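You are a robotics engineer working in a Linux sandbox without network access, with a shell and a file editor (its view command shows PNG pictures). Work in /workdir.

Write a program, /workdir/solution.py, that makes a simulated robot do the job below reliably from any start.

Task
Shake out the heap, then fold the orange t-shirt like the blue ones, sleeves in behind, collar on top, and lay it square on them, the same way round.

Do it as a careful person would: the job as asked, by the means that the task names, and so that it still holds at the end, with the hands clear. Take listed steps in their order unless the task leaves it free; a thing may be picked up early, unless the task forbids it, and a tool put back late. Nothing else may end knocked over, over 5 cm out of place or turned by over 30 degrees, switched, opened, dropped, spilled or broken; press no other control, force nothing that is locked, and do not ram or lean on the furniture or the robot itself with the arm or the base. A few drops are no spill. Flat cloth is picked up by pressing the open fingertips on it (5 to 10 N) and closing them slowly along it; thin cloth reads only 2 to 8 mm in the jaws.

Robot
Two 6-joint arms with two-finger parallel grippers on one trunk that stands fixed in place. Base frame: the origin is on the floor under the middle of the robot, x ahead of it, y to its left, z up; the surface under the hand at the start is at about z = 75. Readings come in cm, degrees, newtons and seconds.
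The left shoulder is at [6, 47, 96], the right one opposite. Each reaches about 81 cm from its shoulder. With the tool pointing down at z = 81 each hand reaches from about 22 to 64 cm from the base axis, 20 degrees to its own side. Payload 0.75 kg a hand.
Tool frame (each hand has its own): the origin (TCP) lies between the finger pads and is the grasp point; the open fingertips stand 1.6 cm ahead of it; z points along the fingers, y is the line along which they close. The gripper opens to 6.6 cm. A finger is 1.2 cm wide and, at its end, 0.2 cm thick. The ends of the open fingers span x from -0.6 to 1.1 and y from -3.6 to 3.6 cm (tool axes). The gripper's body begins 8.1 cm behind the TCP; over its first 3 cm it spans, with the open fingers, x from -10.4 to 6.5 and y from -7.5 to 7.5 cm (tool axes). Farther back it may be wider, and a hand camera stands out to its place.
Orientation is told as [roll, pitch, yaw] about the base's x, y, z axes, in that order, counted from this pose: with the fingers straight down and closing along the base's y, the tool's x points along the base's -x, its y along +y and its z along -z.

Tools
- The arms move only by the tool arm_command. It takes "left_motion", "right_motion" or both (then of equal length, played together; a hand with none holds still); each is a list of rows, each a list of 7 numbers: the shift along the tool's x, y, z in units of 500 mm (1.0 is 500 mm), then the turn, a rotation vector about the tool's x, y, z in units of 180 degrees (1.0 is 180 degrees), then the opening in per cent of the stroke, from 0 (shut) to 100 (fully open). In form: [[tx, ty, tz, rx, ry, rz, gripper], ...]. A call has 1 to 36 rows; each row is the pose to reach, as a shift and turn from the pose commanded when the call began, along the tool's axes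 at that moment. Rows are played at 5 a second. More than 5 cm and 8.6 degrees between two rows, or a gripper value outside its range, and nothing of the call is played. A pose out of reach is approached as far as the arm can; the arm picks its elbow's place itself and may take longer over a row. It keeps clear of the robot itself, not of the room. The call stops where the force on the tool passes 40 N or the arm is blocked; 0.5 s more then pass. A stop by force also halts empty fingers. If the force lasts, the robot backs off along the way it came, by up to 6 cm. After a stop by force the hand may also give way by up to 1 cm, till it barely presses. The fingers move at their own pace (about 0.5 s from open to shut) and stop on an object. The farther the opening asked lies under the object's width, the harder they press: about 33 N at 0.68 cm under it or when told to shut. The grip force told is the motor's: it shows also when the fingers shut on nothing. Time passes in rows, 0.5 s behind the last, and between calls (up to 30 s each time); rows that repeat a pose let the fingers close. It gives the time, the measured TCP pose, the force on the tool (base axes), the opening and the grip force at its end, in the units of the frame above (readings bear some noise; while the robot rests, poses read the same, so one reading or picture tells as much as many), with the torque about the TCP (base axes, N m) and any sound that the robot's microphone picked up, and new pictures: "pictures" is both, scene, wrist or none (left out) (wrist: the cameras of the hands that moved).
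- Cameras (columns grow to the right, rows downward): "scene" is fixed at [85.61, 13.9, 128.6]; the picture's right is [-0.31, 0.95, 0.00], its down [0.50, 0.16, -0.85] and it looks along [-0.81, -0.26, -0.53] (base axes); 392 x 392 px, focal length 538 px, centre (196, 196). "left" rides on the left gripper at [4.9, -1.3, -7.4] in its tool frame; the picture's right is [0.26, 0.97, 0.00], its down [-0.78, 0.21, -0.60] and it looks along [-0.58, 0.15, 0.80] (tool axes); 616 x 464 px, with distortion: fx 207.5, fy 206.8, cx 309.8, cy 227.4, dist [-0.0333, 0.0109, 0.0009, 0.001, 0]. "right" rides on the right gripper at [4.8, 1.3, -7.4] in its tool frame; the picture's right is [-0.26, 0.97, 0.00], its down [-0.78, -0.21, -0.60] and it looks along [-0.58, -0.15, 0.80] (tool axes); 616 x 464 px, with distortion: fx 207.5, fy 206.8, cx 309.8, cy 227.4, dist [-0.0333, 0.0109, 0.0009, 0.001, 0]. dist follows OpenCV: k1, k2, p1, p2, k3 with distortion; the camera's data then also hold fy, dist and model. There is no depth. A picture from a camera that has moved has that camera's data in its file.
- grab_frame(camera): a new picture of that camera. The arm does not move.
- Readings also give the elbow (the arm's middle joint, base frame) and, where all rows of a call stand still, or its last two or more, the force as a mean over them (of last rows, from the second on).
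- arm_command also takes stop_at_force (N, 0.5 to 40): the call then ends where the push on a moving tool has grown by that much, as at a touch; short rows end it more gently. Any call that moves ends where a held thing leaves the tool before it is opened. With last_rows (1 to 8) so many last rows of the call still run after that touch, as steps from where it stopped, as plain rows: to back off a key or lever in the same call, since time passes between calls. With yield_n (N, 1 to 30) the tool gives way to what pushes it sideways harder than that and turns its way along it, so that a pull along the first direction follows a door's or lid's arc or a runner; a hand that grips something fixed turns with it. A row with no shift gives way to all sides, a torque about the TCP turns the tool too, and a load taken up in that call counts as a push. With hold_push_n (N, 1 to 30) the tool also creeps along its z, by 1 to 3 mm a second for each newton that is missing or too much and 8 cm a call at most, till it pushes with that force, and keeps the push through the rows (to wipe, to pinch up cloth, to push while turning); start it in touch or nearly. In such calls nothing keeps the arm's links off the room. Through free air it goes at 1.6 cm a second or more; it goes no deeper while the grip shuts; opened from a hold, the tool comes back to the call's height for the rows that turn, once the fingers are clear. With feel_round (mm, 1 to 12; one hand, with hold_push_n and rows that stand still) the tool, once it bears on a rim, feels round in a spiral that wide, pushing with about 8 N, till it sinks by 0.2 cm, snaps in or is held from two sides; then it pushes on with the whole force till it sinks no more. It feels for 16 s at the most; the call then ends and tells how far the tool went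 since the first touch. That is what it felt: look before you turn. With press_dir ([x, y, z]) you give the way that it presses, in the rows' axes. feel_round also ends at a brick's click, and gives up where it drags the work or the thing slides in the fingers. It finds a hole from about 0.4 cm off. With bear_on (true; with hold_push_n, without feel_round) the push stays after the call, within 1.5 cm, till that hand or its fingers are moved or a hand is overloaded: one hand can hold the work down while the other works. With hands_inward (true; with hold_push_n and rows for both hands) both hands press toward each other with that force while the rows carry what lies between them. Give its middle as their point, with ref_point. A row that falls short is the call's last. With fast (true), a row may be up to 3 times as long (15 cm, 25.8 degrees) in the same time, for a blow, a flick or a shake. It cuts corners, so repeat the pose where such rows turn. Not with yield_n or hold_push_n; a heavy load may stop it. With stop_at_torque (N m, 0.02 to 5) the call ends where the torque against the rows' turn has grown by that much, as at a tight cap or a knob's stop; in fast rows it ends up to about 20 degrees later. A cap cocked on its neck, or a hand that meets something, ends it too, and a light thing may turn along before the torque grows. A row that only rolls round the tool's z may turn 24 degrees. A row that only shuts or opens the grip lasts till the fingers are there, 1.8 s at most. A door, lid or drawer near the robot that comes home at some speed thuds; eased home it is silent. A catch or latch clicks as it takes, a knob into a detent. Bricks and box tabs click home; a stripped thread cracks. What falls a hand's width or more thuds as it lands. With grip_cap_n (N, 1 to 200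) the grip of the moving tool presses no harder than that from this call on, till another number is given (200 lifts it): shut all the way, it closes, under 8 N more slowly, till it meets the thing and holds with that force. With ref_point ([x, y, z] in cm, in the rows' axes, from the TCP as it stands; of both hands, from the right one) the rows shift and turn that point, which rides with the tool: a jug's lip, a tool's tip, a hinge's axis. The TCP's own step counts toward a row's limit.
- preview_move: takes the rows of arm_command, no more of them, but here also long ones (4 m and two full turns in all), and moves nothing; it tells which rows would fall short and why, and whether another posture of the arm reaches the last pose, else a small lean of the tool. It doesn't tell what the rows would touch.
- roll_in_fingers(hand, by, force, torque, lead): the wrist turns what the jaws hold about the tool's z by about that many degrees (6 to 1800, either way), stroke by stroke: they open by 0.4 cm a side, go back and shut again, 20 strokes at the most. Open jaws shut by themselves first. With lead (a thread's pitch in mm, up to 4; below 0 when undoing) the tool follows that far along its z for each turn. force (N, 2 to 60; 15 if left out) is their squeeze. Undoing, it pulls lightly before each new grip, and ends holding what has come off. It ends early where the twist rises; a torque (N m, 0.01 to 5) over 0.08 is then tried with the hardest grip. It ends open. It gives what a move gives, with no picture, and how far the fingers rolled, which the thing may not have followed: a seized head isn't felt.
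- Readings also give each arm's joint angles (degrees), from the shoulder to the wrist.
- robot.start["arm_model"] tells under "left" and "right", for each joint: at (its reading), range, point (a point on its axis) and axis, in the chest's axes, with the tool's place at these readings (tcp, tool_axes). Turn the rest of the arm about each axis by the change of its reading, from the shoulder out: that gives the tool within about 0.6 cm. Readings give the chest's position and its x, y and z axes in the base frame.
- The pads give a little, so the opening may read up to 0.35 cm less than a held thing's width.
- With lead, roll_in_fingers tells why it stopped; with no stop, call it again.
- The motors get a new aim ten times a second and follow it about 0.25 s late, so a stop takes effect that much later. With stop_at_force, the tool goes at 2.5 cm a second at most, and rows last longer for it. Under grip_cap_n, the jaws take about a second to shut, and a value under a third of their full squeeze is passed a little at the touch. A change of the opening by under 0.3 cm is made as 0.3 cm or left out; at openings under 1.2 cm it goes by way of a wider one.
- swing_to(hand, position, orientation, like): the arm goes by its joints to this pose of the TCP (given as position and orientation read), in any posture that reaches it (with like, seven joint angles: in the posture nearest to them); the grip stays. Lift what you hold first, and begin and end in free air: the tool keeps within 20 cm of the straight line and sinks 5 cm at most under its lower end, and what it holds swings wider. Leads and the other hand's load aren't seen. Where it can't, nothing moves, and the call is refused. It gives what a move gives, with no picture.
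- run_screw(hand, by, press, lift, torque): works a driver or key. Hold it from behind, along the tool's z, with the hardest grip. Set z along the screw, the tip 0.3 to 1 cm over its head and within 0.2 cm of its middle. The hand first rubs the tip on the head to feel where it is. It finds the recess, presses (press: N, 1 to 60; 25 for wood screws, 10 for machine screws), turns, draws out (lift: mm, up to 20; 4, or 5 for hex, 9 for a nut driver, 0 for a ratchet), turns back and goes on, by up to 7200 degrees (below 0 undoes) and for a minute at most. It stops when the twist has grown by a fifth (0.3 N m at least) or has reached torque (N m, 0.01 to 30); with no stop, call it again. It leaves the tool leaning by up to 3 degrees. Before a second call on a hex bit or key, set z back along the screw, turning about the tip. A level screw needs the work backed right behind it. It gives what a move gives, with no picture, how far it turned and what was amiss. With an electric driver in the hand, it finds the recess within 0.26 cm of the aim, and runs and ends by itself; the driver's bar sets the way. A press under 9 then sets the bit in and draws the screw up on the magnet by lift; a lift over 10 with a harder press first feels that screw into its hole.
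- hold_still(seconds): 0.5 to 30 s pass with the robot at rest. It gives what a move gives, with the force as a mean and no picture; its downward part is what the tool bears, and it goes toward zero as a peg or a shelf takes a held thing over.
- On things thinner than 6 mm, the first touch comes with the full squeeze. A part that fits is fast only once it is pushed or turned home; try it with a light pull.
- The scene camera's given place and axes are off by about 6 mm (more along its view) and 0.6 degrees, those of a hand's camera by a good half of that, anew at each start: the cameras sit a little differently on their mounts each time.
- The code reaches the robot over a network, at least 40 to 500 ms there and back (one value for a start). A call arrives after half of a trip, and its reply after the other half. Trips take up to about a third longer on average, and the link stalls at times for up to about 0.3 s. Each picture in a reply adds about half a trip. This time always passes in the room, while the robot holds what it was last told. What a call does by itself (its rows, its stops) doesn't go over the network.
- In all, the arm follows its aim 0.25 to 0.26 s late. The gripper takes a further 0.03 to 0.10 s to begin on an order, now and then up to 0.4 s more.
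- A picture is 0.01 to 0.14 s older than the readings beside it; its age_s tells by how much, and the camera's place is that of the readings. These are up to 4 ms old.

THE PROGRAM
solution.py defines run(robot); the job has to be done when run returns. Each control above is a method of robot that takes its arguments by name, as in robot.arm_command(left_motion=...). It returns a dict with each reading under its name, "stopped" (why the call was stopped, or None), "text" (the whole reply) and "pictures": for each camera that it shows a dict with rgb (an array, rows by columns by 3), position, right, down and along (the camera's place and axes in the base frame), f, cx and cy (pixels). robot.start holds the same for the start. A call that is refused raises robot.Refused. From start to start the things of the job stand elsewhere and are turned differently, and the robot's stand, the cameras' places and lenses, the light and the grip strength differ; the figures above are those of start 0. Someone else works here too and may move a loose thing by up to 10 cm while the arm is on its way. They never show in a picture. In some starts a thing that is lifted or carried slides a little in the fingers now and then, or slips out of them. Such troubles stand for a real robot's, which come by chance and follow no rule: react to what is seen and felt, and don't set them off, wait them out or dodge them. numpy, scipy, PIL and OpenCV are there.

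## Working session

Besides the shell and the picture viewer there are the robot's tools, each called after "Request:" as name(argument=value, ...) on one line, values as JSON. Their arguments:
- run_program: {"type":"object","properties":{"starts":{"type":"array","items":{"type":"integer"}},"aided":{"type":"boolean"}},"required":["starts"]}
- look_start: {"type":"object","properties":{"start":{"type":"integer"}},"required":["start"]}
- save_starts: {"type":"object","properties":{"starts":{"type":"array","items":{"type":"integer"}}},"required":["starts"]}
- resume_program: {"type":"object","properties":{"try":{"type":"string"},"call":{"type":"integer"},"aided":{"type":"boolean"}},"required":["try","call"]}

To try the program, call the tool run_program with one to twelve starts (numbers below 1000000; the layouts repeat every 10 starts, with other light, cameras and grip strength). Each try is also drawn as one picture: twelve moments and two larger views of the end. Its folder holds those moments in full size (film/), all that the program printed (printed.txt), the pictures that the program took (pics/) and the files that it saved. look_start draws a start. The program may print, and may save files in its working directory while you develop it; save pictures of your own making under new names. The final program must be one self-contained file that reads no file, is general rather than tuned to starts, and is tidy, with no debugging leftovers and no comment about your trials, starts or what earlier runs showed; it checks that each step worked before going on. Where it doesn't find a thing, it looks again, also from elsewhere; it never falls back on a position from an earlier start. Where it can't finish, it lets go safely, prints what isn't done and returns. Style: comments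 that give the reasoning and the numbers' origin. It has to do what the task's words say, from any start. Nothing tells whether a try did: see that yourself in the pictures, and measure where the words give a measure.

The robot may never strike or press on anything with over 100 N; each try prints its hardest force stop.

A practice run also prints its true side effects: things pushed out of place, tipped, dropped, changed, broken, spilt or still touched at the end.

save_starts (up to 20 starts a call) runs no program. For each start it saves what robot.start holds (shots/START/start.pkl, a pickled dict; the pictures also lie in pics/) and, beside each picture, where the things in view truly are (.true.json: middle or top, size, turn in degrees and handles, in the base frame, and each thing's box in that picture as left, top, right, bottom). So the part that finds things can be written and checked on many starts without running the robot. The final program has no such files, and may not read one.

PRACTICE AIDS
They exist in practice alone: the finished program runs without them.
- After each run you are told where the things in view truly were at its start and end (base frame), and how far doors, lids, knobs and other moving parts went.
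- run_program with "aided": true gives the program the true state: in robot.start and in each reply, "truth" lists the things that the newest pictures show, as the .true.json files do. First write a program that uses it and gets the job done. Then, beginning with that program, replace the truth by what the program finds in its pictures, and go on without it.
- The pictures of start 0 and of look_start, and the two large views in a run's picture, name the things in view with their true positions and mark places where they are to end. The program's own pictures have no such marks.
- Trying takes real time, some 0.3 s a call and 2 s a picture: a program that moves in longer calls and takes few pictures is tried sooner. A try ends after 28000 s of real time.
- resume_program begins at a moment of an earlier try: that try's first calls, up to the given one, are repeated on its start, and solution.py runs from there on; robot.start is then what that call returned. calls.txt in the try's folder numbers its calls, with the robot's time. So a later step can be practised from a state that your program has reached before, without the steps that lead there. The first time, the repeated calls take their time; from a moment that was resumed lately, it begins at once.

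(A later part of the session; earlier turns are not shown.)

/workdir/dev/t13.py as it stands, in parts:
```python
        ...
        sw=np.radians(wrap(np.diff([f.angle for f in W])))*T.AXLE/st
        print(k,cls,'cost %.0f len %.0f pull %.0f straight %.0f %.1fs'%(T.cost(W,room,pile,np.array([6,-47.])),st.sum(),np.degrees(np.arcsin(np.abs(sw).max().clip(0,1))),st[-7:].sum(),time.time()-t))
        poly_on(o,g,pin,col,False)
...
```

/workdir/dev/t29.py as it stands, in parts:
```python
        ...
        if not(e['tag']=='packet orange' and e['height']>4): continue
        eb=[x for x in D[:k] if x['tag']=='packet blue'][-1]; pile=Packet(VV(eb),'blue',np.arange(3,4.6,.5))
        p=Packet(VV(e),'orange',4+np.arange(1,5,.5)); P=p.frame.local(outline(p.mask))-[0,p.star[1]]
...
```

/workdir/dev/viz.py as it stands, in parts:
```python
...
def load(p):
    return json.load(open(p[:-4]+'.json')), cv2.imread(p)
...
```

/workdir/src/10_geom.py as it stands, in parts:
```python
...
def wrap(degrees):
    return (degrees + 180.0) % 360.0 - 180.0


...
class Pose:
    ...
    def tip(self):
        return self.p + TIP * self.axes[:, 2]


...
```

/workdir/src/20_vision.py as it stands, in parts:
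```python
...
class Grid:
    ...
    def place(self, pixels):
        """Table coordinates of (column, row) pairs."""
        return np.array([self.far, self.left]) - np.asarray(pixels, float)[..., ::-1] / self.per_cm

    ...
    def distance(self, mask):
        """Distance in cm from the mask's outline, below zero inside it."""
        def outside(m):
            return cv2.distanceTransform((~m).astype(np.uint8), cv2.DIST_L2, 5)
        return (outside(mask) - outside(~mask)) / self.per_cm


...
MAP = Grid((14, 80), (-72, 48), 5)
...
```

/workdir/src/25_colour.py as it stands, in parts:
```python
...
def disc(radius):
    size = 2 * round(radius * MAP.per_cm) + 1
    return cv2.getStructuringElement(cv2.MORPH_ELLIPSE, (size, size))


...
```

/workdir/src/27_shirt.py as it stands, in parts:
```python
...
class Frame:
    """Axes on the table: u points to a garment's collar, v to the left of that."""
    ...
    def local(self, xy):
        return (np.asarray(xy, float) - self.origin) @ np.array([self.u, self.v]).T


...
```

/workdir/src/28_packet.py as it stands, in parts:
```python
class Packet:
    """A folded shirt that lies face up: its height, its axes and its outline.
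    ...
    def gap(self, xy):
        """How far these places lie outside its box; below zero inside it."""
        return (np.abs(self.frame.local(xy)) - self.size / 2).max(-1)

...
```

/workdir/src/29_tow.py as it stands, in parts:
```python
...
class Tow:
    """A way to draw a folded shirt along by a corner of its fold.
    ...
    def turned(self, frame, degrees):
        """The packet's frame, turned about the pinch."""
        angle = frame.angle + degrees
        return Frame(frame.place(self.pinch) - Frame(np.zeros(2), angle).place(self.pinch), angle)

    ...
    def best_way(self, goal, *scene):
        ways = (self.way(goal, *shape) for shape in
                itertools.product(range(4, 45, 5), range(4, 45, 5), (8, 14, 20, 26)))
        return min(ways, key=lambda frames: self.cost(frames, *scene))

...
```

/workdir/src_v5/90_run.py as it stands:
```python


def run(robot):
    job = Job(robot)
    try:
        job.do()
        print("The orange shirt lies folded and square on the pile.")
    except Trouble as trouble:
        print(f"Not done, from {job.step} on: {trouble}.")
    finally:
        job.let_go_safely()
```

```bash
cd /workdir; sed -n 290,600p src/50_job.py; cat src/90_run.py
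```

```text
        edges = dict(zip(HANDS, edges))
        inward = lay.frame.angle + 90 + 90 * outward
        stances = {h: hands.stance(h, Bite(edges[h], inward, 2.3, 3.5), edges[OTHER[h]]) for h in HANDS}
        held = hands.pinch(stances)
        self.shirt = centre
        line = held["left"].tip - held["right"].tip
        half = np.linalg.norm(line) / 2
        yaws = {h: yaw_of(held[h].axes) + 90 - azimuth(line) for h in HANDS}
        drop = (LENGTH + u if outward > 0 else -u) - 1.5

        def both(rows):
            return {h: [aloft(h, centre + [dx, 0], half, height, lean, yaws[h]) for dx, height, lean in rows]
                    for h in HANDS}

        hands.carry({h: [held[h].moved(10 * UP)] for h in HANDS})
        hands.carry(both([(-5, drop + 9, 45)]), rest=2)
        hands.shake(HANDS)
        # The low edge touches down just short of its place and is drawn 3 cm, which smooths it.
        # The hands straighten up on the way: leaning in, they would curl the sleeves under.
        path = [(-2, drop + 6, 30), (-1.5, drop, 25), (0.45 * drop, 0.48 * drop, 10),
                (drop - 3.5, 4, 10), (drop - 0.5, 1.5, 10)]
        hands.carry(both([(outward * (along - LENGTH / 2), *rest) for along, *rest in path]), step=4, rest=1)
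        hands.let_go({h: [2 * outward, SIDE[h]] for h in HANDS}, 4.0)

    def hang(self, lay, centre, count):
        """Hang the shirt from an edge that shows and can be reached; tell whether one could.

        A fold that lies in a pinch stays in, so the points change with the count of hangs.
        """
        options = [(lay.shows_shoulders, *points) for points in (SHOULDERS, BESIDE_COLLAR)]
        options = options[::-1] if count == 2 else options
        for shows, *points in [*options, (lay.shows_hem, *HEM)]:
            with contextlib.suppress(OutOfReach):
                if shows and abs(lay.frame.u[0]) > 0.5:
                    self.hang_and_lay(lay, centre, *points)
                    return True
        return False

    def pick_to_turn(self, lay):
        """Pinch the hem's corner of a shirt that lies face up and collar away.

        Laid collar away by both hands, it would always come face up again.
        Shaken out by the corner across from the hand, it swaps sides.
        """
        corners = {hand: lay.edge_at((2.0 - LENGTH, -12.4 * side), (0, -side)) for hand, side in SIDE.items()}
        hand = min(HANDS, key=lambda h: np.linalg.norm(corners[h] - self.hands.arms[h].shoulder[:2]))
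        return self.pinch_end([hand], Bite(corners[hand], lay.frame.angle + 90 * SIDE[hand], 2.5, 3.5))

    def foldable(self, lay):
        """Whether the hands reach all that they will have to take and lay down."""
        try:
            for side, loop in self.sides:
                for fold in side_folds(lay.frame, lay.mask, side, loop):
                    self.plan_side(lay.frame, side, fold)
            self.plan_half(lay.frame, MAP.draw(lay.frame.place(STRIP)))
        except OutOfReach:
            return False
        return True

    def spread(self):
        """Bring the shirt to lie flat on the bench, face down and collar away."""
        hangs, turning, aim = 0, False, self.bench
        for _ in range(12):
            lay = Lay(self.look())
            off = lay.centre - self.bench
            away = lay.frame.u[0] > 0.95 and np.linalg.norm(off) < 4.5
            # A sleeve whose tip is tucked under is worth another hang or two, but no more.
            if away and not lay.face_up and lay.flat(1.5 + 0.6 * max(hangs, 1)) and self.foldable(lay):
                return lay
            if away and hangs and lay.flat(4.0):
                aim = self.bench + np.clip(aim - self.bench - 0.8 * off, -2, 2)
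            try:
                turning = away and lay.face_up and lay.shows_hem and not turning
                hangs += 1
                if turning or hangs > 4 or not self.hang(lay, aim, hangs - 1):
                    hangs = 0
                    self.shake_out(*(self.pick_to_turn(lay) if turning else self.pick_from_heap(lay.mask)))
            except Trouble as trouble:
                self.recover(trouble)
        raise Trouble("the shirt does not come to lie flat")

    # ------------------------------------------------------------ folding

    @property
    def sides(self):
        """The sides in the order of folding, each with the loop of its sleeve's fold.

        The side toward the pile will hang free in the tow, so it goes first and
        the other sleeve pins it.
        """
        first = SIDE[self.pile_hand(self.pile.frame.origin)]
        return zip((first, -first), SLEEVE_LOOPS)

    def plan_side(self, frame, side, fold):
        """The hand for a side fold, its stance, and its pose at the end."""
        hands, bite = self.hands, Bite(fold[0], frame.angle - 90 * side, 2.5, 3.5)

        def stretch(hand):
            # Pinching takes more reach than laying down, for which the hand may lean farther.
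            return (np.linalg.norm(fold - hands.arms[hand].shoulder[:2], axis=1) + (4, 0)).max()

        for hand in sorted(HANDS, key=stretch):
            with contextlib.suppress(OutOfReach):
                arm, stance = hands.arms[hand], hands.stance(hand, bite)
                last = tip_pose(at(fold[1], 2), stance[0].axes)
                if stretch(hand) < 75 and arm.posture(arm.eased(last)) is not None:
                    return hand, stance, last
        raise OutOfReach(f"no hand can fold from {np.round(fold[0])}")

    def fold_in(self, frame, side, fold):
        hands, (hand, stance, last) = self.hands, self.plan_side(frame, side, fold)
        arc = SIDE_ARC * (1, np.linalg.norm(fold[1] - fold[0]))
        hands.turn_over(hands.pinch({hand: stance}, alone=True), {hand: last}, arc)
        hands.let_go({hand: -1.5 * side * frame.v}, 2.0)

    def fold_sides(self, lay):
        """Fold both sides onto the back, with a look after each fold; give the strip's outline."""
        mask = lay.mask
        for _ in range(8):
            folds = [(side, fold) for side, loop in self.sides
                     for fold in side_folds(lay.frame, mask, side, loop)]
            if not folds:
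                return mask
            try:
                self.fold_in(lay.frame, *folds[0])
            except Missed as trouble:
                print(f"Trying again: {trouble}.")
            mask = self.look().piece("orange")
        raise Trouble("the sides do not stay folded in")

    def plan_half(self, frame, mask):
        """Stances beside the collar, a pull, and poses that bring the shoulders square over the hem."""
        hands, points = self.hands, frame.local(MAP.xy[mask])
        (middle, half), (hem_middle, hem_half) = span(points, -16, -4), span(points, -32, -26)
        top, hem = points[:, 0].max(), points[np.abs(points[:, 1] - hem_middle) < 5, 0].min()
        if (abs(middle) > 1.5 or abs(half - HALF) > 1.1 or abs(hem_middle - middle) > 2.5
                or hem_half > half + 1.0 or abs(top - hem - LENGTH) > 2.5):
            raise Trouble("the strip is not straight")
        edges, ends = {}, {}
        for hand, side in SIDE.items():
            v = middle + side * (half - 1.7)
            u = points[np.abs(points[:, 1] - v) < 0.3, 0].max()
            edges[hand] = frame.place((u, v))
            # The fingertips hold the cloth 2.5 cm from its edge.
            ends[hand] = frame.place((hem - OVERHANG + (top - u) + 2.5, v + hem_middle - middle))
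        # Nearer than x = 25, the stand cramps the hands at the hem, so the strip is first
        # drawn away from it, at most to where the outer fingers stood.
        pull = np.clip(25 - min(end[0] for end in ends.values()), 0, 3.5) * frame.u
        stances, lands = {}, {}
        for hand in HANDS:
            # A bite this deep takes the folded sleeves along.
            bite = Bite(edges[hand], frame.angle + 180, 4.2, 5.2)
            stances[hand] = hands.stance(hand, bite, edges[OTHER[hand]])
            lands[hand] = hands.landing(hand, ends[hand] + pull, yaw_of(stances[hand][0].axes),
                                        ends[OTHER[hand]] + pull)
        return stances, np.r_[pull, 0], lands

    def fold_half(self, frame, mask):
        """Lay the shoulders over onto the hem, which brings the collar's front up."""
        hands, (stances, pull, lands) = self.hands, self.plan_half(frame, mask)
        self.shirt = frame.place((-0.75 * LENGTH, 0))
        held = {hand: pose.moved(pull) for hand, pose in hands.pinch(stances).items()}
        if pull.any():
            hands.carry({hand: [pose.moved(3 * UP)] for hand, pose in held.items()}, step=1.5)
        hands.turn_over(held, lands, HALF_ARC)
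        hands.let_go({hand: -1.5 * frame.u for hand in HANDS}, 2.5)

    def look_at_packet(self):
        packet = Packet(self.look(0.5).views, "orange", np.arange(1, 4, 0.5))
        # Its length is unsure here: the collar is at the table's edge, and may lie
        # flipped back until the tow strokes it out.
        if not packet.neat(self.pile, (4.0, TOLERANCE)):
            raise Trouble("the shirt is not folded neatly")
        return packet

    # ------------------------------------------------------------ onto the pile

    def take_corner(self, hand, packet, side):
        """Pinch all layers at a corner of the fold; give the pose and the tow from there."""
        hands, frame = self.hands, packet.frame
        edge = frame.place(packet.size / 2 * (-1, side) + (0.3, -2.4 * side))
        bite = Bite(edge, frame.angle - 15 * side, 4.2, 5.4)
        stance = hands.stance(hand, bite, slack=15)
        held = hands.pinch({hand: stance}, clearance=5, alone=True)[hand]
        # Let go, the gathered corner springs out to 2 cm from the fingertips.
        return held, Tow(packet, np.array([2.0 - packet.size[0] / 2, frame.local(held.tip[:2])[1]]))

    def tow_onto_pile(self, packet):
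        hands, pile = self.hands, self.pile
        hand = self.pile_hand(pile.frame.origin)
        side = -np.sign(pile.frame.local(self.bench)[1])
        held, tow = self.take_corner(hand, packet, side)
        # Fold over fold: the collar's end is soft and its length less sure. The far
        # corner drags on the pile's edge, which holds the shirt back by 1 cm and 1.5 degrees.
        middle = pile.frame.place(((packet.size[0] - pile.size[0]) / 2 + 0.4, 0.9 * side))
        goal = tow.turned(Frame(middle, pile.frame.angle), -1.5 * side)
        room = np.where(pile.gap(MAP.xy) < 6, 9.0, hands.room)
        frames = tow.best_way(goal, room, pile, hands.arms[hand].shoulder[:2])
        self.shirt = (self.bench + goal.origin) / 2
        hands.carry({hand: tow.poses(frames, yaw_of(held.axes), CLIMB)}, step=3.4, rest=1)
        hands.let_go({hand: -0.5 * goal.u}, 4.0)

    def check_pile(self, share):
        """The shirt has to be neat, square on the pile, and to hide the blue ones under it."""
        pile = self.pile
        self.shirt = pile.frame.origin
        views = self.pile_views(self.shirt)
        packet = Packet(views, "orange", PILE_HEIGHT + np.arange(1, 5, 0.5))
        if not (packet.neat(pile, share * TOLERANCE) and packet.collar_out):
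            raise Trouble("the shirt has not stayed neat")
        out = packet.sticks_out(pile)
        if out > share * STICKING_OUT:
            raise Trouble(f"a layer sticks out by {out:.1f} cm")
        edges = np.abs(packet.bounds(pile.frame) - np.outer([-0.5, 0.5], pile.size)).max()
        askew = abs(wrap(packet.frame.angle - pile.frame.angle))
        # Blue beside the packet would show that the pile is no longer where it was measured.
        sight, gap = Sight(views, PILE_HEIGHT - 0.5), packet.gap(MAP.xy)
        beside = (sight.votes["blue"] >= np.maximum(sight.seen, 2)) & (gap > 2.5) & (gap < 10)
        if area(beside) > 6:
            raise Trouble("the pile shows beside the shirt")
        place = f"{edges:.1f} cm and {askew:.0f} degrees off the pile's edges"
        if edges > share * TOLERANCE or askew > share * ASKEW:
            raise Trouble(f"the shirt lies {place}")
        print(f"Done: the shirt is folded to {packet.size[0]:.1f} by {packet.size[1]:.1f} cm, "
              f"with {out:.1f} cm sticking out, and lies {place}.")

    # ------------------------------------------------------------ the whole job

    def recover(self, trouble):
        print(f"Trying again: {trouble}.")
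        self.let_go_safely()

    def let_go_safely(self):
        """Put down what the hands hold, open them and take them up and aside."""
        hands = self.hands
        held = {hand: hands.pose(hand) for hand in HANDS if hands.holds(hand)}
        if held:
            with contextlib.suppress(Trouble):
                hands.move({hand: [tip_pose(at(pose.tip[:2], self.floor(pose.tip[:2]) + 3),
                                            attitude(yaw_of(pose.axes)))]
                            for hand, pose in held.items()}, step=3)
        for hand in HANDS:
            if hand in held or hands.pose(hand).tip[2] < TABLE_Z + 15:
                hands.rise(hand)
        hands.park()

    def get_bearings(self):
        """Look round, and from other places if that fails."""
        for shift in ((0, 0, 0), (4, 0, 3), (-2, 0, 5)):
            try:
                return self.look_round(shift)
            except Trouble as trouble:
                last = trouble
                print(f"Trying again: {trouble}.")
        raise last

    def do(self):
        """Whatever goes wrong, the shirt can be taken up as a heap and begun again."""
        self.get_bearings()
        for attempt, share in enumerate(SHARES, 1):
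            try:
                self.step = "shaking the shirt out"
                lay = self.spread()
                self.step = "folding the shirt"
                self.fold_half(lay.frame, self.fold_sides(lay))
                packet = self.look_at_packet()
                self.step = "laying the shirt square on the pile"
                self.look_at_pile(self.pile.frame.origin)
                self.tow_onto_pile(packet)
                return self.check_pile(share)
            except Trouble as trouble:
                if attempt == len(SHARES):
                    raise
                self.recover(trouble)


def run(robot):
    job = Job(robot)
    try:
        job.do()
    except Trouble as trouble:
        print(f"Not done, from {job.step} on: {trouble}.")
    finally:
        job.let_go_safely()
```

```bash
cd /workdir; cat dev/t31.py; cat dev/z6.py; cat dev/mk.sh; cat dev/hook.py; ls runs | tail -45
```

```text
"""what goes with the turn on the pile"""
exec(open('/workdir/dev/common.py').read())
import re
num=lambda s:[float(x) for x in re.findall(r'-?\d+\.?\d*',s)]
for pre in sys.argv[1].split(','):
  for d in sorted(glob.glob('/workdir/runs/%s*'%pre)):
    L=open(d+'/log.txt').read().split('\n'); D=pickle.load(open(d+'/dbg.pkl','rb'))
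    for i in [k for k,l in enumerate(L) if '> tow_onto_pile' in l]:
        la=num([l for l in L[:i] if 'lay at' in l][-1].split('lay at')[1]); pl=[l for l in L[:i] if 'packet orange' in l][-1]; n=num(pl.split('orange')[1]); P=Frame(np.array(n[:2]),n[2])
        ed=[l for l in L[i:i+12] if ' edges ' in l]
        if not ed: continue
        e=num(ed[0].split('edges')[1]); c=int(pl.split()[0][1:]); t=[x for x in D if x.get('truth') and x['call']<=c][-1]['truth']
        C=P.local(np.array(t['corners'])[:,:2]); f=C[np.argsort(C[:,0])[:2]]; f=f[np.argsort(f[:,1])]; fold=azimuth(f[1]-f[0])-90
        pin=[l for l in L[i:i+6] if 'pinched' in l][0]; tip=P.local(np.array(num(pin.split('tip')[1])[:2])); w=num(pin.split(' w ')[1])[0]
        TC=np.array(eval([l for l in L[i:i+12] if 'TRUE' in l][0].split('corners ')[1].split(' neck')[0])); g=TC[np.argsort(TC[:,0])[:2]]; g=g[np.argsort(g[:,1])]
        nk=num([l for l in L[i:i+12] if 'TRUE' in l][0].split('neck')[1])[:2]; ax=azimuth(np.array(nk)-g.mean(0)); ax0=azimuth(P.local(np.array(t['neck'][:2]))-f.mean(0))
        print(d[-11:].replace('_start',' '),'turn %3.0f foldT %3.0f axisT %3.0f'%(e[4],azimuth(g[1]-g[0])-90,ax),'| meas-lay %3.0f fold-meas %3.0f axis-meas %3.0f'%(wrap(n[2]-la[2]-180),fold,ax0),'size %.1f %.1f star %.1f %.1f'%(n[3],n[4],n[6],n[7]),'tip %.1f %.1f w %.2f'%(*tip,w),'| edges',e[:4])
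RESUME=('053_start83',174)
def experiment(s,job):
    job.let_go_safely(); job.spread()
#!/bin/bash
# mk.sh experiment.py : build solution.py for an experiment
cd /workdir; cat src/*.py dev/hook.py "$@" > solution.py; python -c "import ast;ast.parse(open('/workdir/solution.py').read())"


# ======== development hooks (never part of the final file) ========
import pickle, time, os, sys, traceback
np.set_printoptions(precision=1, suppress=True, linewidth=200)
class Spy:
    def __init__(s, robot):
        s.r = robot; s.Refused = robot.Refused; s.log = []; s.calls = []; s.tag = ''; s.truth = robot.start.get('truth')
        s.start = dict(robot.start); s.resumed = 'arm_model' not in robot.start; s.t0 = time.time()
        s.last = s.start; s.body = None; s.lines = []; s.dbg = []; s.base = 0; s.job = None; s.blue = None
        if s.resumed:
            s.start['arm_model'] = pickle.load(open('/workdir/shots/0/start.pkl', 'rb'))['arm_model']
            s.start['chest position'] = [0, 0.01, 96.]; s.start['chest axes'] = np.eye(3).tolist()
    def say(s, *a): s.lines.append('#%d t%.0f ' % (s.base + len(s.calls), s.last['t']) + ' '.join(str(x) for x in a))
    def _keep(s, name, kw, r):
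        slim = {k: v for k, v in r.items() if k not in ('pictures', 'truth', 'arm_model')}
        s.calls.append(dict(name=name, kw=kw, reply=slim, tag=s.tag))
        if 'left_position' in r: s.last = r
        if r.get('truth') is not None:
            s.truth = r['truth']
            for t in s.truth:
                if 'blue' in t.get('name', '') and t['centre'][2] > 77: s.blue = t
        for cam, p in (r.get('pictures') or {}).items():
            p = dict(p); p['rgb'] = cv2.imencode('.jpg', p['rgb'], [cv2.IMWRITE_JPEG_QUALITY, 97, cv2.IMWRITE_JPEG_SAMPLING_FACTOR, cv2.IMWRITE_JPEG_SAMPLING_FACTOR_444])[1]
            s.log.append(dict(tag=s.tag, cam=cam, pic=p, truth=r.get('truth'), call=s.base + len(s.calls), read={k: v for k, v in s.last.items() if k not in ('pictures', 'truth', 'arm_model')}))
        ex = [l for l in r['text'].split('\n') if l.strip() and not l.startswith(('left_', 'right_', 't:', 'chest', 'left joints allow', 'right joints allow'))]
        if ex and name != 'grab_frame': s.say('TEXT', str(ex)[:300])
        return r
    def __getattr__(s, name):
        f = getattr(s.r, name)
        if time.time() - s.t0 > CAP: raise TimeoutError('cap')
        return lambda **kw: s._keep(name, kw, f(**kw))
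    def shirt(s):
        for t in s.truth or []:
            if 'orange' in t.get('name', ''): return t
    def note(s, tag, hands=HANDS):
        b = s.body; L = s.last
        s.say(tag, *['| %s tip %s F %s w %.2f' % (h[0], b.pose(h).tip, np.array(L[h + '_force']), b.width(h)) for h in hands])
    def scene(s, tag):
        s.tag = tag; im = s.grab_frame(camera='scene')['pictures']['scene']['rgb']
        s.dbg.append(dict(tag='scene ' + tag, call=s.base + len(s.calls), im=im[..., ::-1].copy()))
    def shot(s, hand, tag):
        s.tag = tag; im = s.body.view(hand).rgb
        s.dbg.append(dict(tag=hand + ' ' + tag, call=s.base + len(s.calls), im=im[:300, 130:490, ::-1].copy()))
    def mark(s, **k):
        for d in s.dbg[::-1]:
            if 'views' in d: d.setdefault('marks', []).append(k); return
    def save(s):
        pickle.dump(s.log, open('log.pkl', 'wb')); pickle.dump(s.calls, open('calls.pkl', 'wb')); pickle.dump(s.dbg, open('dbg.pkl', 'wb'))
        pickle.dump({h: a.errors for h, a in s.body.arms.items()}, open('cal.pkl', 'wb'))
        pickle.dump({k: v for k, v in vars(s.job).items() if isinstance(v, (np.ndarray, int, float, bool))} | ({'pile_': (s.job.pile.frame.origin, s.job.pile.frame.angle, s.job.pile.size, s.job.pile.top, s.job.pile.star)} if isinstance(s.job.pile, Packet) else {}), open('job.pkl', 'wb'))
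        open('log.txt', 'w').write('\n'.join(s.lines) + '\n')
        print('real %.0f s, robot %.0f s, %d calls, %d pictures' % (time.time() - s.t0, s.last['t'], len(s.calls), len(s.log)))
def wrap_method(cls, name, before=None, after=None):
    f = getattr(cls, name)
    def g(self, *a, **k):
        if before: before(self, *a, **k)
        try: r = f(self, *a, **k)
        except Trouble as e:
            if not getattr(e, 'told', 0): e.told = 1; SPY.say('TROUBLE in', name, e)
            raise
        if after: after(self, r, *a, **k)
        return r
    setattr(cls, name, g)
def instrument(s):
    wrap_method(Body, 'view', after=lambda b, v, h: setattr(v, 'index', len(s.log) - 1))
    def sight(self, r, views, height=0.5):
        s.dbg.append(dict(tag=s.tag, call=s.base + len(s.calls), views=[v.index for v in views], height=height, truth=s.shirt()))
    wrap_method(Sight, '__init__', after=sight)
    def lay(self, r, sight):
        s.mark(poly=self.frame.place(SHIRT), text='s%.0f o%.2f m%.1f%s' % (self.score(self.frame), self.overlap, np.abs(self.off).max(), ' UP' * int(self.face_up)))
        s.say('lay at', self.frame.origin, 'angle %.0f score %.0f overlap %.2f worst %.1f up %d sh %d hem %d' % (self.frame.angle, self.score(self.frame), self.overlap, np.abs(self.off).max(), self.face_up, self.shows_shoulders, self.shows_hem), 'open', (s.shirt() or {}).get('lies_open'))
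    wrap_method(Lay, '__init__', after=lay)
    def pinch(self, stances, **k):
        for h, (p, d) in stances.items():
            s.mark(line=[p.tip[:2] - d * p.opening / 2, p.tip[:2] + d * p.opening / 2])
            s.say('pinch', h, p.tip, 'yaw %.0f lean %.0f' % (yaw_of(p.axes), np.degrees(np.arccos(-p.axes[2, 2]))))
    wrap_method(Hands, 'pinch', before=pinch, after=lambda self, r, st, **k: s.note('pinched', st))
    wrap_method(Job, 'foldable', after=lambda self, r, *a: r or s.say('PRINT not foldable'))
    wrap_method(Hands, 'let_go', before=lambda self, aw, *a, **k: s.note('let go', aw))
    for n in [n for n in vars(Job) if not n.startswith('_') and callable(getattr(Job, n)) and n not in QUIET]:
        def before(self, *a, n=n, **k): s.tag = n; s.say('>', n)
        wrap_method(Job, n, before=before)
    wrap_method(Job, 'trail', after=lambda self, r, *a: s.say('trail length %.1f' % r[1], s.shirt() and s.shirt()['own_corners']))
    wrap_method(Job, 'fold_half', before=lambda self, f, m: profile(s, f, m))
    wrap_method(Job, 'choose_bench', after=lambda self, r, *a: s.say('bench', self.bench))
QUIET = ('plan_side', 'plan_half', 'foldable', 'pinch_end', 'look', 'pile_hand', 'note_free', 'floor', 'pile_views', 'hang')
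RESUME = None; CAP = 3000
def run(robot):
    global SPY
    s = SPY = Spy(robot); job = s.job = Job(s); b = s.body = job.hands
    instrument(s); checked(s, job)
    import builtins
    globals()['print'] = lambda *a: (s.say('PRINT', *a), builtins.print(*a) if 'real' in str(a[0]) or 'FAILED' in str(a[0]) else None)
    if RESUME:
        d, s.base = RESUME
        for h, e in pickle.load(open('/workdir/runs/%s/cal.pkl' % d, 'rb')).items(): b.arms[h].errors = e
        vars(job).update(pickle.load(open('/workdir/runs/%s/job.pkl' % d, 'rb')))
        if job.free is not None: job.note_free(job.free)
        if hasattr(job, 'pile_'):
            p = job.pile = Packet.__new__(Packet); o, a, p.size, p.top, p.star = job.pile_; p.frame = Frame(o, a)
        for h in HANDS:
            if b.width(h) < 1.0: b.opening[h] = 0.0
    try: experiment(s, job)
    except Exception as e:
        s.say('FAILED', traceback.format_exc()[-700:] if not isinstance(e, Trouble) else e); print('FAILED', repr(e)[:100])
    finally: s.save()
def profile(s, frame, mask):
    P = frame.local(MAP.xy[mask]); out = []
    for u in (-4, -9, -14, -19, -24, -29, -32):
        q = P[np.abs(P[:, 0] - u) < 0.3, 1]
        out.append('%.1f/%.1f' % (q.max(), q.min()) if len(q) else '-')
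    s.say('profile', *out, 'u %.1f..%.1f' % (P[:, 0].min(), P[:, 0].max()))
    s.mark(poly=frame.place([(0, 8.1), (0, -8.1), (-33.5, -8.1), (-33.5, 8.1)]))
def packet_note(self, r, views, colour, heights):
    s = SPY
    del s.dbg[len(s.dbg) - len(heights) - 1:-1]
    s.dbg[-1]['colour'] = colour; s.dbg[-1]['tag'] = 'packet ' + colour
    s.mark(poly=self.frame.place(self.size / 2 * [[1, 1], [1, -1], [-1, -1], [-1, 1]]), text='%.1fx%.1f top %.1f' % (*self.size, self.top))
    s.say('packet', colour, self.frame.origin, 'angle %.0f' % wrap(self.frame.angle), 'size', self.size, 'top', self.top, 'star', self.star, 'fill %.2f' % (area(self.mask) / self.size.prod()))
wrap_method(Packet, '__init__', after=packet_note)
_pi = Packet.__init__
def _pinit(self, views, colour, heights):
    n = len(SPY.dbg)
    try: _pi(self, views, colour, heights)
    except Trouble: del SPY.dbg[n + 1:]; raise
Packet.__init__ = _pinit

def verdict(s, job):
    t, b = s.shirt(), s.blue
    if not t or not b: return
    F = Frame(np.array(b['centre'][:2]), b['yaw'] + 90)
    s.say('TRUE corners', F.local(np.array(t['corners'])[:, :2]).round(1).tolist(), 'neck', F.local(t['neck'][:2]), 'top', t['top_z'], 'pile seen', F.local(job.pile.frame.origin), '%.0f' % wrap(job.pile.frame.angle - F.angle))
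Packet.corners = lambda self: self.frame.place(self.size / 2 * [[1, 1], [1, -1], [-1, -1], [-1, 1]])
def checked(s, job):
    def after(self, r, views, colour, heights):
        if colour == 'orange' and heights[0] > 4:
            pile = job.pile; s.mark(poly=pile.corners())
            s.say('edges', (self.bounds(pile.frame) - np.outer([-.5, .5], pile.size)).ravel(), 'turn %.0f' % wrap(self.frame.angle - pile.frame.angle)); verdict(s, job)
    wrap_method(Packet, '__init__', after=after)
049_start72
049_start73
049_start74
049_start75
049_start76
049_start77
049_start78
049_start79
050_start79
051_start79
052_start79
053_start80
053_start81
053_start82
053_start83
053_start84
053_start85
053_start86
053_start87
053_start88
053_start89
054_start90
054_start91
054_start92
054_start93
054_start94
054_start95
054_start96
054_start97
054_start98
054_start99
055_start83
056_start74
057_start83
058_start100
058_start101
058_start102
058_start103
058_start104
058_start105
058_start106
058_start107
058_start108
058_start109
059_start102
```

```bash
cd /workdir; python dev/t31.py 046,049,053 2>&1 | tail -40; for d in runs/054_* runs/058_*; do [ -d $d ] && echo "$d: $(grep -h -E 'Trying|Done|Not done' $d/printed.txt | cut -c1-140 | tr '\n' '|')"; done
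```

```text
046 60 turn  -7 foldT -12 axisT  -4 | meas-lay   3 fold-meas   3 axis-meas  -1 size 16.8 15.3 star -4.0 1.0 tip -4.9 -4.0 w 0.70 | edges [0.7, -0.5, 1.1, -0.0]
046 61 turn  -9 foldT -11 axisT -11 | meas-lay   0 fold-meas   3 axis-meas   0 size 17.4 15.6 star -3.8 0.2 tip -5.4 -4.1 w 0.70 | edges [0.9, -1.3, 2.1, -1.3]
046 62 turn   5 foldT   1 axisT  -2 | meas-lay   6 fold-meas  -4 axis-meas  -5 size 17.2 15.8 star -3.6 -0.9 tip -4.9 -4.4 w 0.81 | edges [-0.5, 0.2, 0.5, 0.5]
046 64 turn  11 foldT  10 axisT  12 | meas-lay   3 fold-meas   4 axis-meas   3 size 17.8 18.2 star -4.1 -0.1 tip -5.8 -5.3 w 0.66 | edges [-1.3, 0.1, 0.4, 2.7]
046 66 turn   9 foldT  -4 axisT   6 | meas-lay   3 fold-meas   1 axis-meas  -2 size 17.6 15.9 star -3.3 0.5 tip -5.3 -4.4 w 0.70 | edges [-0.1, 0.4, 0.5, 1.5]
046 68 turn   1 foldT  -2 axisT  -2 | meas-lay  -1 fold-meas  -1 axis-meas  -1 size 17.5 16.7 star -3.3 0.2 tip -5.3 -4.5 w 0.70 | edges [-0.7, -0.4, 0.3, 1.3]
049 70 turn  -0 foldT  -5 axisT  -1 | meas-lay   0 fold-meas   4 axis-meas   2 size 15.6 15.2 star -4.3 0.8 tip -4.5 -3.9 w 0.67 | edges [-0.3, -0.7, -0.2, -1.2]
049 73 turn   3 foldT   4 axisT   2 | meas-lay   2 fold-meas   1 axis-meas  -1 size 16.6 16.2 star -3.7 0.1 tip -4.6 -4.4 w 0.67 | edges [0.1, 0.1, 0.2, 0.1]
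049 74 turn  12 foldT  11 axisT  13 | meas-lay   3 fold-meas   9 axis-meas  15 size 14.6 15.7 star -3.4 0.4 tip -4.0 -4.1 w 0.71 | edges [-1.3, -0.2, -0.1, 0.5]
049 75 turn   4 foldT   1 axisT  -5 | meas-lay   5 fold-meas  -2 axis-meas  -4 size 14.9 16.2 star -3.7 -0.6 tip -4.1 -4.3 w 0.74 | edges [-1.0, -0.9, -1.0, -0.0]
049 76 turn  14 foldT   2 axisT  10 | meas-lay   7 fold-meas  -2 axis-meas  -0 size 15.1 17.5 star -3.3 0.0 tip -4.1 -5.3 w 0.68 | edges [-1.2, 0.0, -0.2, 2.0]
049 77 turn   8 foldT   5 axisT   9 | meas-lay  -3 fold-meas   7 axis-meas  -1 size 16.3 15.8 star -3.6 0.2 tip -4.9 -4.1 w 0.65 | edges [-0.5, 0.6, 0.9, 1.7]
053 80 turn  -6 foldT  -8 axisT  -6 | meas-lay  -1 fold-meas   1 axis-meas   2 size 16.4 15.7 star -3.9 0.8 tip -4.7 -4.0 w 0.72 | edges [-0.2, -1.0, 0.6, -0.5]
053 81 turn  -9 foldT -11 axisT -10 | meas-lay   5 fold-meas  -2 axis-meas  -2 size 17.7 17.3 star -3.1 0.4 tip -5.5 -4.9 w 0.76 | edges [0.8, -1.3, 1.7, -0.4]
053 81 turn  -6 foldT -12 axisT  -7 | meas-lay   4 fold-meas   0 axis-meas   0 size 17.6 16.8 star -3.4 0.7 tip -5.1 -4.9 w 0.82 | edges [0.3, -0.9, 2.0, -0.8]
053 82 turn  -5 foldT  -5 axisT  -1 | meas-lay   3 fold-meas   1 axis-meas   2 size 17.4 15.9 star -3.0 0.5 tip -5.7 -4.2 w 0.68 | edges [-0.9, -0.1, 0.4, -0.3]
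053 83 turn   1 foldT   2 axisT  -1 | meas-lay   3 fold-meas  -1 axis-meas   1 size 17.1 16.8 star -3.6 0.4 tip -5.0 -4.8 w 0.66 | edges [-0.2, -0.1, -0.0, -0.2]
053 84 turn   5 foldT   5 axisT  10 | meas-lay   2 fold-meas   2 axis-meas   2 size 15.1 16.5 star -4.1 0.2 tip -4.4 -4.5 w 0.70 | edges [-0.8, -0.4, -0.7, 0.8]
053 85 turn  -1 foldT  -3 axisT  -7 | meas-lay  -5 fold-meas   1 axis-meas  -1 size 15.0 15.2 star -3.7 0.4 tip -4.2 -3.9 w 0.66 | edges [-0.1, -0.3, -0.6, -0.3]
053 86 turn   0 foldT -10 axisT   2 | meas-lay   2 fold-meas   2 axis-meas   2 size 16.8 16.1 star -4.6 0.7 tip -4.9 -4.5 w 0.62 | edges [-0.2, 0.4, 0.4, 0.6]
053 87 turn -10 foldT  -8 axisT  -9 | meas-lay   5 fold-meas  -3 axis-meas  -0 size 16.8 16.8 star -3.8 0.6 tip -5.1 -4.6 w 0.53 | edges [-0.1, -1.1, 0.7, 0.2]
053 87 turn   6 foldT   4 axisT   9 | meas-lay   2 fold-meas   0 axis-meas   8 size 14.5 17.0 star -3.0 1.1 tip -4.2 -4.9 w 0.69 | edges [-1.2, -0.7, -0.3, 0.8]
053 88 turn  -1 foldT   0 axisT  -3 | meas-lay  -1 fold-meas  -2 axis-meas -10 size 14.8 15.0 star -3.8 -0.4 tip -4.2 -3.8 w 0.67 | edges [-0.9, -0.1, -1.0, -0.1]
053 89 turn   1 foldT   0 axisT  -3 | meas-lay   5 fold-meas  -2 axis-meas  -9 size 15.2 17.2 star -3.4 0.3 tip -4.2 -4.8 w 0.67 | edges [-0.1, -1.3, -0.1, 0.4]
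runs/054_start90: 
runs/054_start91: Trying again: the shirt does not lie square on the pile.|Trying again: a move was stopped (stopped in row 11 (right hand): the held thing left the tool; the commanded pose is now the measured one).|
runs/054_start92: 
runs/054_start93: 
runs/054_start94: 
runs/054_start95: 
runs/054_start96: 
runs/054_start97: 
runs/054_start98: Trying again: the shirt does not lie square on the pile.|Trying again: the shirt has not stayed neat.|
runs/054_start99: 
runs/058_start100: Trying again: the shirt lies 1.1 cm and 10 degrees off the pile's edges.|Trying again: the shirt has not stayed neat.|Trying again: a pinch caught no cloth.|Done: the shirt is folded to 16.7 by 15.9 cm, with 1.0 cm sticking out, and lies 0.5 cm and 2 degrees off the pile's edges.|
runs/058_start101: Trying again: the shirt lies 1.9 cm and 11 degrees off the pile's edges.|Trying again: the shirt lies 1.5 cm and 9 degrees off the pile's edges.|Done: the shirt is folded to 16.5 by 15.7 cm, with 0.6 cm sticking out, and lies 0.6 cm and 4 degrees off the pile's edges.|
runs/058_start102: Trying again: a pinch caught no cloth.|Trying again: the left hand cannot pinch at [33. 10.].|Trying again: the right hand cannot pinch at [ 44. -10.].|Trying again: the right hand cannot pinch at [44. -9.].|Trying again: no hand can pinch at [46. -6.].|Trying again: the right hand cannot pinch at [ 41. -12.].|Trying again: a pinch caught no cloth.|Trying again: the right hand cannot pinch at [ 33. -10.].|Trying again: the shirt does not come to lie flat.|Trying again: the right hand cannot pinch at [ 32. -15.].|Trying again: the right hand cannot pinch at [ 42. -17.].|Trying again: the right hand cannot pinch at [32. -9.].|Trying again: a pinch caught no cloth.|Trying again: the right hand cannot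 pinch at [ 41. -14.].|Trying again: no end of the heap is within reach.|Trying again: no end of the heap is within reach.|Trying again: the right hand cannot pinch at [ 33. -15.].|Trying again: the right hand cannot pinch at [ 47. -13.].|Trying again: no end of the heap is within reach.|Trying again: the shirt does not come to lie flat.|Trying again: no end of the heap is within reach.|Trying again: no end of the heap is within reach.|Trying again: no end of the heap is within reach.|Trying again: no end of the heap is within reach.|Trying again: no end of the heap is within reach.|Trying again: no end of the heap is within reach.|Trying again: no end of the heap is within reach.|Trying again: no end of the heap is within reach.|Trying again: no end of the heap is within reach.|Trying again: no end of the heap is within reach.|Trying again: no end of the heap is within reach.|Trying again: no end of the heap is within reach.|Trying again: the shirt does not come to lie flat.|Trying again: no end of the heap is within reach.|Trying again: no end of the heap is within reach.|Trying again: no end of the heap is within reach.|Trying again: no end of the heap is within reach.|Trying again: no end of the heap is within reach.|Trying again: no end of the heap is within reach.|Trying again: no end of the heap is within reach.|Trying again: no end of the heap is within reach.|Trying again: no end of the heap is within reach.|Trying again: the right hand cannot pinch at [ 42. -12.].|Trying again: the right hand cannot pinch at [ 34. -14.].|Trying again: the shirt does not come to lie flat.|Trying again: no end of the heap is within reach.|Trying again: no end of the heap is within reach.|Trying again: no end of the heap is within reach.|Trying again: no end of the heap is within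 reach.|Trying again: no end of the heap is within reach.|Trying again: no end of the heap is within reach.|Trying again: no end of the heap is within reach.|Trying again: no end of the heap is within reach.|Trying again: no end of the heap is within reach.|Trying again: no end of the heap is within reach.|Trying again: no end of the heap is within reach.|Trying again: no end of the heap is within reach.|Trying again: the shirt does not come to lie flat.|Trying again: no end of the heap is within reach.|Trying again: no end of the heap is within reach.|Trying again: no end of the heap is within reach.|Trying again: no end of the heap is within reach.|Trying again: no end of the heap is within reach.|Trying again: no end of the heap is within reach.|Trying again: no end of the heap is within reach.|Trying again: no end of the heap is within reach.|Trying again: no end of the heap is within reach.|Trying again: no end of the heap is within reach.|Trying again: no end of the heap is within reach.|Trying again: no end of the heap is within reach.|Not done, from shaking the shirt out on: the shirt does not come to lie flat.|
runs/058_start103: Done: the shirt is folded to 17.3 by 17.0 cm, with 1.1 cm sticking out, and lies 1.0 cm and 1 degrees off the pile's edges.|
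runs/058_start104: Done: the shirt is folded to 16.2 by 16.9 cm, with 0.9 cm sticking out, and lies 1.2 cm and 4 degrees off the pile's edges.|
runs/058_start105: Trying again: a layer sticks out by 1.4 cm.|Done: the shirt is folded to 17.0 by 16.4 cm, with 0.7 cm sticking out, and lies 0.5 cm and 1 degrees off the pile's edges.|
runs/058_start106: Done: the shirt is folded to 17.3 by 15.6 cm, with 0.8 cm sticking out, and lies 1.7 cm and 7 degrees off the pile's edges.|
runs/058_start107: Done: the shirt is folded to 16.4 by 16.7 cm, with 0.6 cm sticking out, and lies 0.8 cm and 7 degrees off the pile's edges.|
runs/058_start108: Trying again: the shirt lies 1.7 cm and 14 degrees off the pile's edges.|Trying again: a layer sticks out by 1.2 cm.|Done: the shirt is folded to 17.0 by 17.0 cm, with 0.9 cm sticking out, and lies 0.8 cm and 1 degrees off the pile's edges.|
runs/058_start109: Trying again: a layer sticks out by 2.1 cm.|Trying again: a layer sticks out by 2.1 cm.|Trying again: a layer sticks out by 2.1 cm.|Trying again: a pinch caught no cloth.|Trying again: the shirt does not come to lie flat.|Trying again: the left hand cannot reach [55. -7. 78.].|Done: the shirt is folded to 17.3 by 16.9 cm, with 0.9 cm sticking out, and lies 0.8 cm and 7 degrees off the pile's edges.|
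```

```bash
cd /workdir; cat dev/common.py; cat > dev/t32.py <<'EOF'
"""the tow's way against the turn on the pile"""
exec(open('/workdir/dev/common.py').read())
import re
num=lambda s:[float(x) for x in re.findall(r'-?\d+\.?\d*',s)]
rows=[]
for pre in sys.argv[1].split(','):
  for d in sorted(glob.glob('/workdir/runs/%s*'%pre)):
    if not os.path.exists(d+'/log.txt'): continue
    L=open(d+'/log.txt').read().split('\n'); J=pickle.load(open(d+'/job.pkl','rb'))
    for i in [k for k,l in enumerate(L) if '> tow_onto_pile' in l]:
        pl=[l for l in L[:i] if 'packet orange' in l][-1]; n=num(pl.split('orange')[1])
        bl=[l for l in L[:i] if 'packet blue' in l][-1]; b=num(bl.split('blue')[1])
        ed=[l for l in L[i:i+12] if ' edges ' in l]
        if not ed: continue
        e=num(ed[0].split('edges')[1])
        P=Packet.__new__(Packet); P.frame=Frame(np.array(n[:2]),n[2]); P.size=np.array(n[3:5])
        B=Packet.__new__(Packet); B.frame=Frame(np.array(b[:2]),b[2]); B.size=np.array(b[3:5])
        pin=[l for l in L[i:i+6] if 'pinched' in l][0]; tip=P.frame.local(np.array(num(pin.split('tip')[1])[:2]))
        side=-np.sign(B.frame.local(J['bench'])[1])
        tow=Tow(P,np.array([2.0-P.size[0]/2,tip[1]]))
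        middle=B.frame.place(((P.size[0]-B.size[0])/2+0.4,0.9*side)); goal=tow.turned(Frame(middle,B.frame.angle),-1.5*side)
        room0=MAP.distance(cv2.morphologyEx(np.uint8(J['free']),cv2.MORPH_CLOSE,disc(0.8))==0)
        room=np.where(B.gap(MAP.xy)<6,9.0,room0)
        fr=tow.best_way(goal,room,B,np.array([6,-47.]))
        pl=np.array([f.place(tow.pinch) for f in fr]); togo=np.r_[np.cumsum(np.linalg.norm(np.diff(pl,axis=0),axis=1)[::-1])[::-1],0]
        ang=np.array([wrap(f.angle-goal.angle) for f in fr])
        at_=[np.interp(s,togo[::-1],ang[::-1]) for s in (45,36,29,22,16,10)]
        print(d[-11:].replace('_start',' '),'turn %3.0f'%e[4],'pile',B.frame.origin.round(),'%4.0f'%B.frame.angle,'side',side,'lead %.0f'%tow.lead,'len %.0f'%togo[0],'ang0 %.0f'%ang[0],'at 45,36,29,22,16,10:',np.round(at_),'edges',e[:4])
        rows.append((d,e,tow.lead,togo[0],at_,pl,B,P))
pickle.dump([(r[0],r[1],r[2],r[3],r[4]) for r in rows],open('/tmp/t32.pkl','wb'))
EOF
python dev/t32.py 046,049,053 | sort -k2.2,2.2
```

```text
import glob,pickle,sys,time,os
sys.path.insert(0,'/workdir/dev')
for _f in sorted(glob.glob('/workdir/src/*.py')): exec(compile(open(_f).read(),_f,'exec'))
from viz import sheet, grid as gridlines
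np.set_printoptions(precision=2,suppress=True,linewidth=200)
ST0=pickle.load(open('/workdir/shots/0/start.pkl','rb'))
def new_arms(): return {h:Arm(ST0['arm_model'][h],np.array([0,0,96.]),np.eye(3)) for h in HANDS}
def rundir(r):
    if r=='-': return sorted(glob.glob('/workdir/runs/*'))[-1]
    return sorted(glob.glob('/workdir/runs/%s*'%r))[0]
def load_views(run,cal=None):
    d=rundir(run); log=pickle.load(open(d+'/log.pkl','rb')); arms=new_arms()
    for h,e in pickle.load(open(cal or d+'/cal.pkl','rb')).items(): arms[h].errors=e
    V=[]
    for l in log:
        v=None
        if l['pic']['rgb'].ndim<3: l['pic']['rgb']=cv2.imdecode(l['pic']['rgb'],1)
        if l['cam']!='scene':
            a=arms[l['cam']]; v=View(l['pic'],a,np.radians(l['read'][l['cam']+'_joint angles'])[a.joints]); v.tag=l['tag']; v.cam=l['cam']; v.truth=l['truth']
        V.append(v)
    return V,log
def topview(v,xr,yr,s=12,z=0.4,truth=True):
    g=Grid(xr,yr,s); o=np.uint8(np.clip(v.from_above([v.rgb],z,g)[0],0,255))[...,::-1].copy()
    for x in range(int(np.ceil(xr[0]/5))*5,int(xr[1])+1,5):
        for y in range(int(np.ceil(yr[0]/5))*5,int(yr[1])+1,5):
            c,r=np.int32(g.pixel(np.array([x,y],float))); cv2.drawMarker(o,(int(c),int(r)),(255,255,255),cv2.MARKER_CROSS,7 if (x%10 or y%10) else 13)
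            if y%10==0 and x==int(xr[1])//5*5-5: cv2.putText(o,str(y),(int(c)+2,int(r)-4),0,0.45,(0,255,255),1)
            if x%10==0 and y==int(yr[1])//5*5-5: cv2.putText(o,str(x),(int(c)-24,int(r)-2),0,0.45,(0,255,255),1)
    for t in (v.truth or []) if truth else []:
        if 'orange' in t['name'] and 'own_corners' in t:
            for p in t['own_corners']+[t['neck']]: cv2.circle(o,tuple(int(k) for k in g.pixel(np.array(p[:2]))),3,(255,0,0),-1)
    return o
def mosaic(views,g=MAP,z=0.5):
    """top view from the least slanted view that sees each cell"""
    best=np.full(g.shape,1e9); out=np.zeros(g.shape+(3,),np.uint8)
    for v in views:
        im,ok=v.from_above([v.rgb,v.clear],z,g); sl=np.where((ok>.99)&(im.max(-1)>30),v.slant(g),1e9)
        m=sl<best; out[m]=np.uint8(np.clip(im[m],0,255))[:,::-1]; best[m]=sl[m]
    return out
def outline_on(o,g,mask,col=(0,255,0)):
    for c in cv2.findContours(np.uint8(mask),cv2.RETR_LIST,cv2.CHAIN_APPROX_NONE)[0]:
        poly_on(o,g,MAP.place(c[:,0]),col)
def poly_on(o,g,P,col=(0,255,0),closed=True):
    cv2.polylines(o,[np.int32(np.round(16*g.pixel(np.array(P,float))))],closed,col,1,cv2.LINE_AA,4)
def dot_on(o,g,p,col=(255,0,0),r=3,text=None):
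    c=tuple(int(k) for k in np.round(g.pixel(np.array(p[:2],float)))); cv2.circle(o,c,r,col,-1)
    if text: cv2.putText(o,text,(c[0]+4,c[1]),0,0.4,col,1)
def ticks(o,g):
    x1,y1=g.xy[0,0]; x0,y0=g.xy[-1,-1]
    for x in range(int(np.ceil(x0/10))*10,int(x1)+1,10):
        for y in range(int(np.ceil(y0/10))*10,int(y1)+1,10):
            c,r=np.int32(g.pixel(np.array([x,y],float))); cv2.drawMarker(o,(int(c),int(r)),(255,255,255),cv2.MARKER_CROSS,5)
            if x<x0+10: cv2.putText(o,str(y),(int(c)+2,o.shape[0]-3),0,0.35,(0,255,255),1)
            if y>y1-10: cv2.putText(o,str(x),(1,int(r)+4),0,0.35,(0,255,255),1)
def truth_of(views,key='orange'):
    for v in views[::-1]:
        for t in v.truth or []:
            if key in t['name']: return t
def views_of(run,pick):
    d=rundir(run); log=pickle.load(open(d+'/log.pkl','rb')); arms=new_arms(); V=[]
    for h,e in pickle.load(open(d+'/cal.pkl','rb')).items(): arms[h].errors=e
    for l in pick(log):
        pic=dict(l['pic']); pic['rgb']=cv2.imdecode(pic['rgb'],1); a=arms[l['cam']]; V.append(View(pic,a,np.radians(l['read'][l['cam']+'_joint angles'])[a.joints])); V[-1].truth=l['truth']
    return V
046 60 turn  -7 pile [ 43. -44.]  -13 side -1.0 lead -148 len 100 ang0 -164 at 45,36,29,22,16,10: [99. 87. 61. 33.  8.  0.] edges [0.7, -0.5, 1.1, -0.0]
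046 61 turn  -9 pile [ 43. -41.]   -1 side -1.0 lead -149 len 90 ang0 180 at 45,36,29,22,16,10: [94. 83. 60. 32.  8.  0.] edges [0.9, -1.3, 2.1, -1.3]
046 62 turn   5 pile [ 43. -32.]   -1 side -1.0 lead -146 len 82 ang0 -172 at 45,36,29,22,16,10: [112.  89.  66.  41.  21.   4.] edges [-0.5, 0.2, 0.5, 0.5]
046 64 turn  11 pile [ 37. -48.]    3 side -1.0 lead -142 len 80 ang0 178 at 45,36,29,22,16,10: [87. 72. 58. 41. 24.  6.] edges [-1.3, 0.1, 0.4, 2.7]
046 66 turn   9 pile [ 42. -32.]    2 side -1.0 lead -147 len 80 ang0 -178 at 45,36,29,22,16,10: [109.  86.  63.  40.  20.   4.] edges [-0.1, 0.4, 0.5, 1.5]
046 68 turn   1 pile [ 43. -33.]    6 side -1.0 lead -146 len 77 ang0 172 at 45,36,29,22,16,10: [104.  83.  63.  42.  23.   5.] edges [-0.7, -0.4, 0.3, 1.3]
049 70 turn  -0 pile [ 43. -44.]  -14 side -1.0 lead -146 len 98 ang0 -166 at 45,36,29,22,16,10: [99. 87. 61. 33.  8.  0.] edges [-0.3, -0.7, -0.2, -1.2]
049 73 turn   3 pile [ 32. -46.]    8 side -1.0 lead -145 len 85 ang0 176 at 45,36,29,22,16,10: [81. 57. 40. 24. 13.  3.] edges [0.1, 0.1, 0.2, 0.1]
049 74 turn  12 pile [ 37. -48.]    5 side -1.0 lead -142 len 86 ang0 179 at 45,36,29,22,16,10: [84. 66. 50. 34. 19.  5.] edges [-1.3, -0.2, -0.1, 0.5]
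049 75 turn   4 pile [ 30. -45.]   -8 side -1.0 lead -142 len 91 ang0 -167 at 45,36,29,22,16,10: [85. 63. 46. 29. 15.  4.] edges [-1.0, -0.9, -1.0, -0.0]
049 76 turn  14 pile [ 42. -32.]   -0 side -1.0 lead -136 len 77 ang0 -174 at 45,36,29,22,16,10: [106.  82.  59.  37.  19.   4.] edges [-1.2, 0.0, -0.2, 2.0]
049 77 turn   8 pile [ 38. -42.]    9 side -1.0 lead -146 len 84 ang0 168 at 45,36,29,22,16,10: [90. 66. 47. 30. 16.  4.] edges [-0.5, 0.6, 0.9, 1.7]
053 80 turn  -6 pile [ 43. -44.]  -14 side -1.0 lead -147 len 99 ang0 -166 at 45,36,29,22,16,10: [97. 86. 61. 33.  8.  0.] edges [-0.2, -1.0, 0.6, -0.5]
053 81 turn  -6 pile [ 43. -41.]    2 side -1.0 lead -144 len 85 ang0 -178 at 45,36,29,22,16,10: [82. 68. 59. 47. 30.  8.] edges [0.3, -0.9, 2.0, -0.8]
053 81 turn  -9 pile [ 43. -41.]    0 side -1.0 lead -144 len 83 ang0 -176 at 45,36,29,22,16,10: [90. 77. 65. 48. 29.  7.] edges [0.8, -1.3, 1.7, -0.4]
053 82 turn  -5 pile [ 43. -32.]    2 side -1.0 lead -148 len 82 ang0 -178 at 45,36,29,22,16,10: [106.  85.  65.  43.  24.   6.] edges [-0.9, -0.1, 0.4, -0.3]
053 83 turn   1 pile [ 32. -46.]    6 side -1.0 lead -144 len 81 ang0 178 at 45,36,29,22,16,10: [82. 57. 39. 24. 12.  3.] edges [-0.2, -0.1, -0.0, -0.2]
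053 84 turn   5 pile [ 37. -48.]    3 side -1.0 lead -141 len 83 ang0 178 at 45,36,29,22,16,10: [80. 62. 50. 36. 21.  6.] edges [-0.8, -0.4, -0.7, 0.8]
053 85 turn  -1 pile [ 30. -45.]   -6 side -1.0 lead -144 len 85 ang0 -178 at 45,36,29,22,16,10: [90. 64. 44. 27. 14.  3.] edges [-0.1, -0.3, -0.6, -0.3]
053 86 turn   0 pile [ 42. -32.]    3 side -1.0 lead -145 len 78 ang0 180 at 45,36,29,22,16,10: [106.  84.  65.  43.  23.   5.] edges [-0.2, 0.4, 0.4, 0.6]
053 87 turn   6 pile [ 38. -41.]    5 side -1.0 lead -137 len 78 ang0 174 at 45,36,29,22,16,10: [93. 66. 45. 26. 13.  3.] edges [-1.2, -0.7, -0.3, 0.8]
053 87 turn -10 pile [ 38. -42.]   10 side -1.0 lead -144 len 78 ang0 177 at 45,36,29,22,16,10: [93. 69. 50. 31. 17.  4.] edges [-0.1, -1.1, 0.7, 0.2]
053 88 turn  -1 pile [ 43. -33.]    6 side -1.0 lead -145 len 76 ang0 172 at 45,36,29,22,16,10: [108.  85.  65.  42.  23.   5.] edges [-0.9, -0.1, -1.0, -0.1]
053 89 turn   1 pile [ 32. -53.]    8 side -1.0 lead -140 len 77 ang0 172 at 45,36,29,22,16,10: [85. 59. 40. 24. 12.  3.] edges [-0.1, -1.3, -0.1, 0.4]
```

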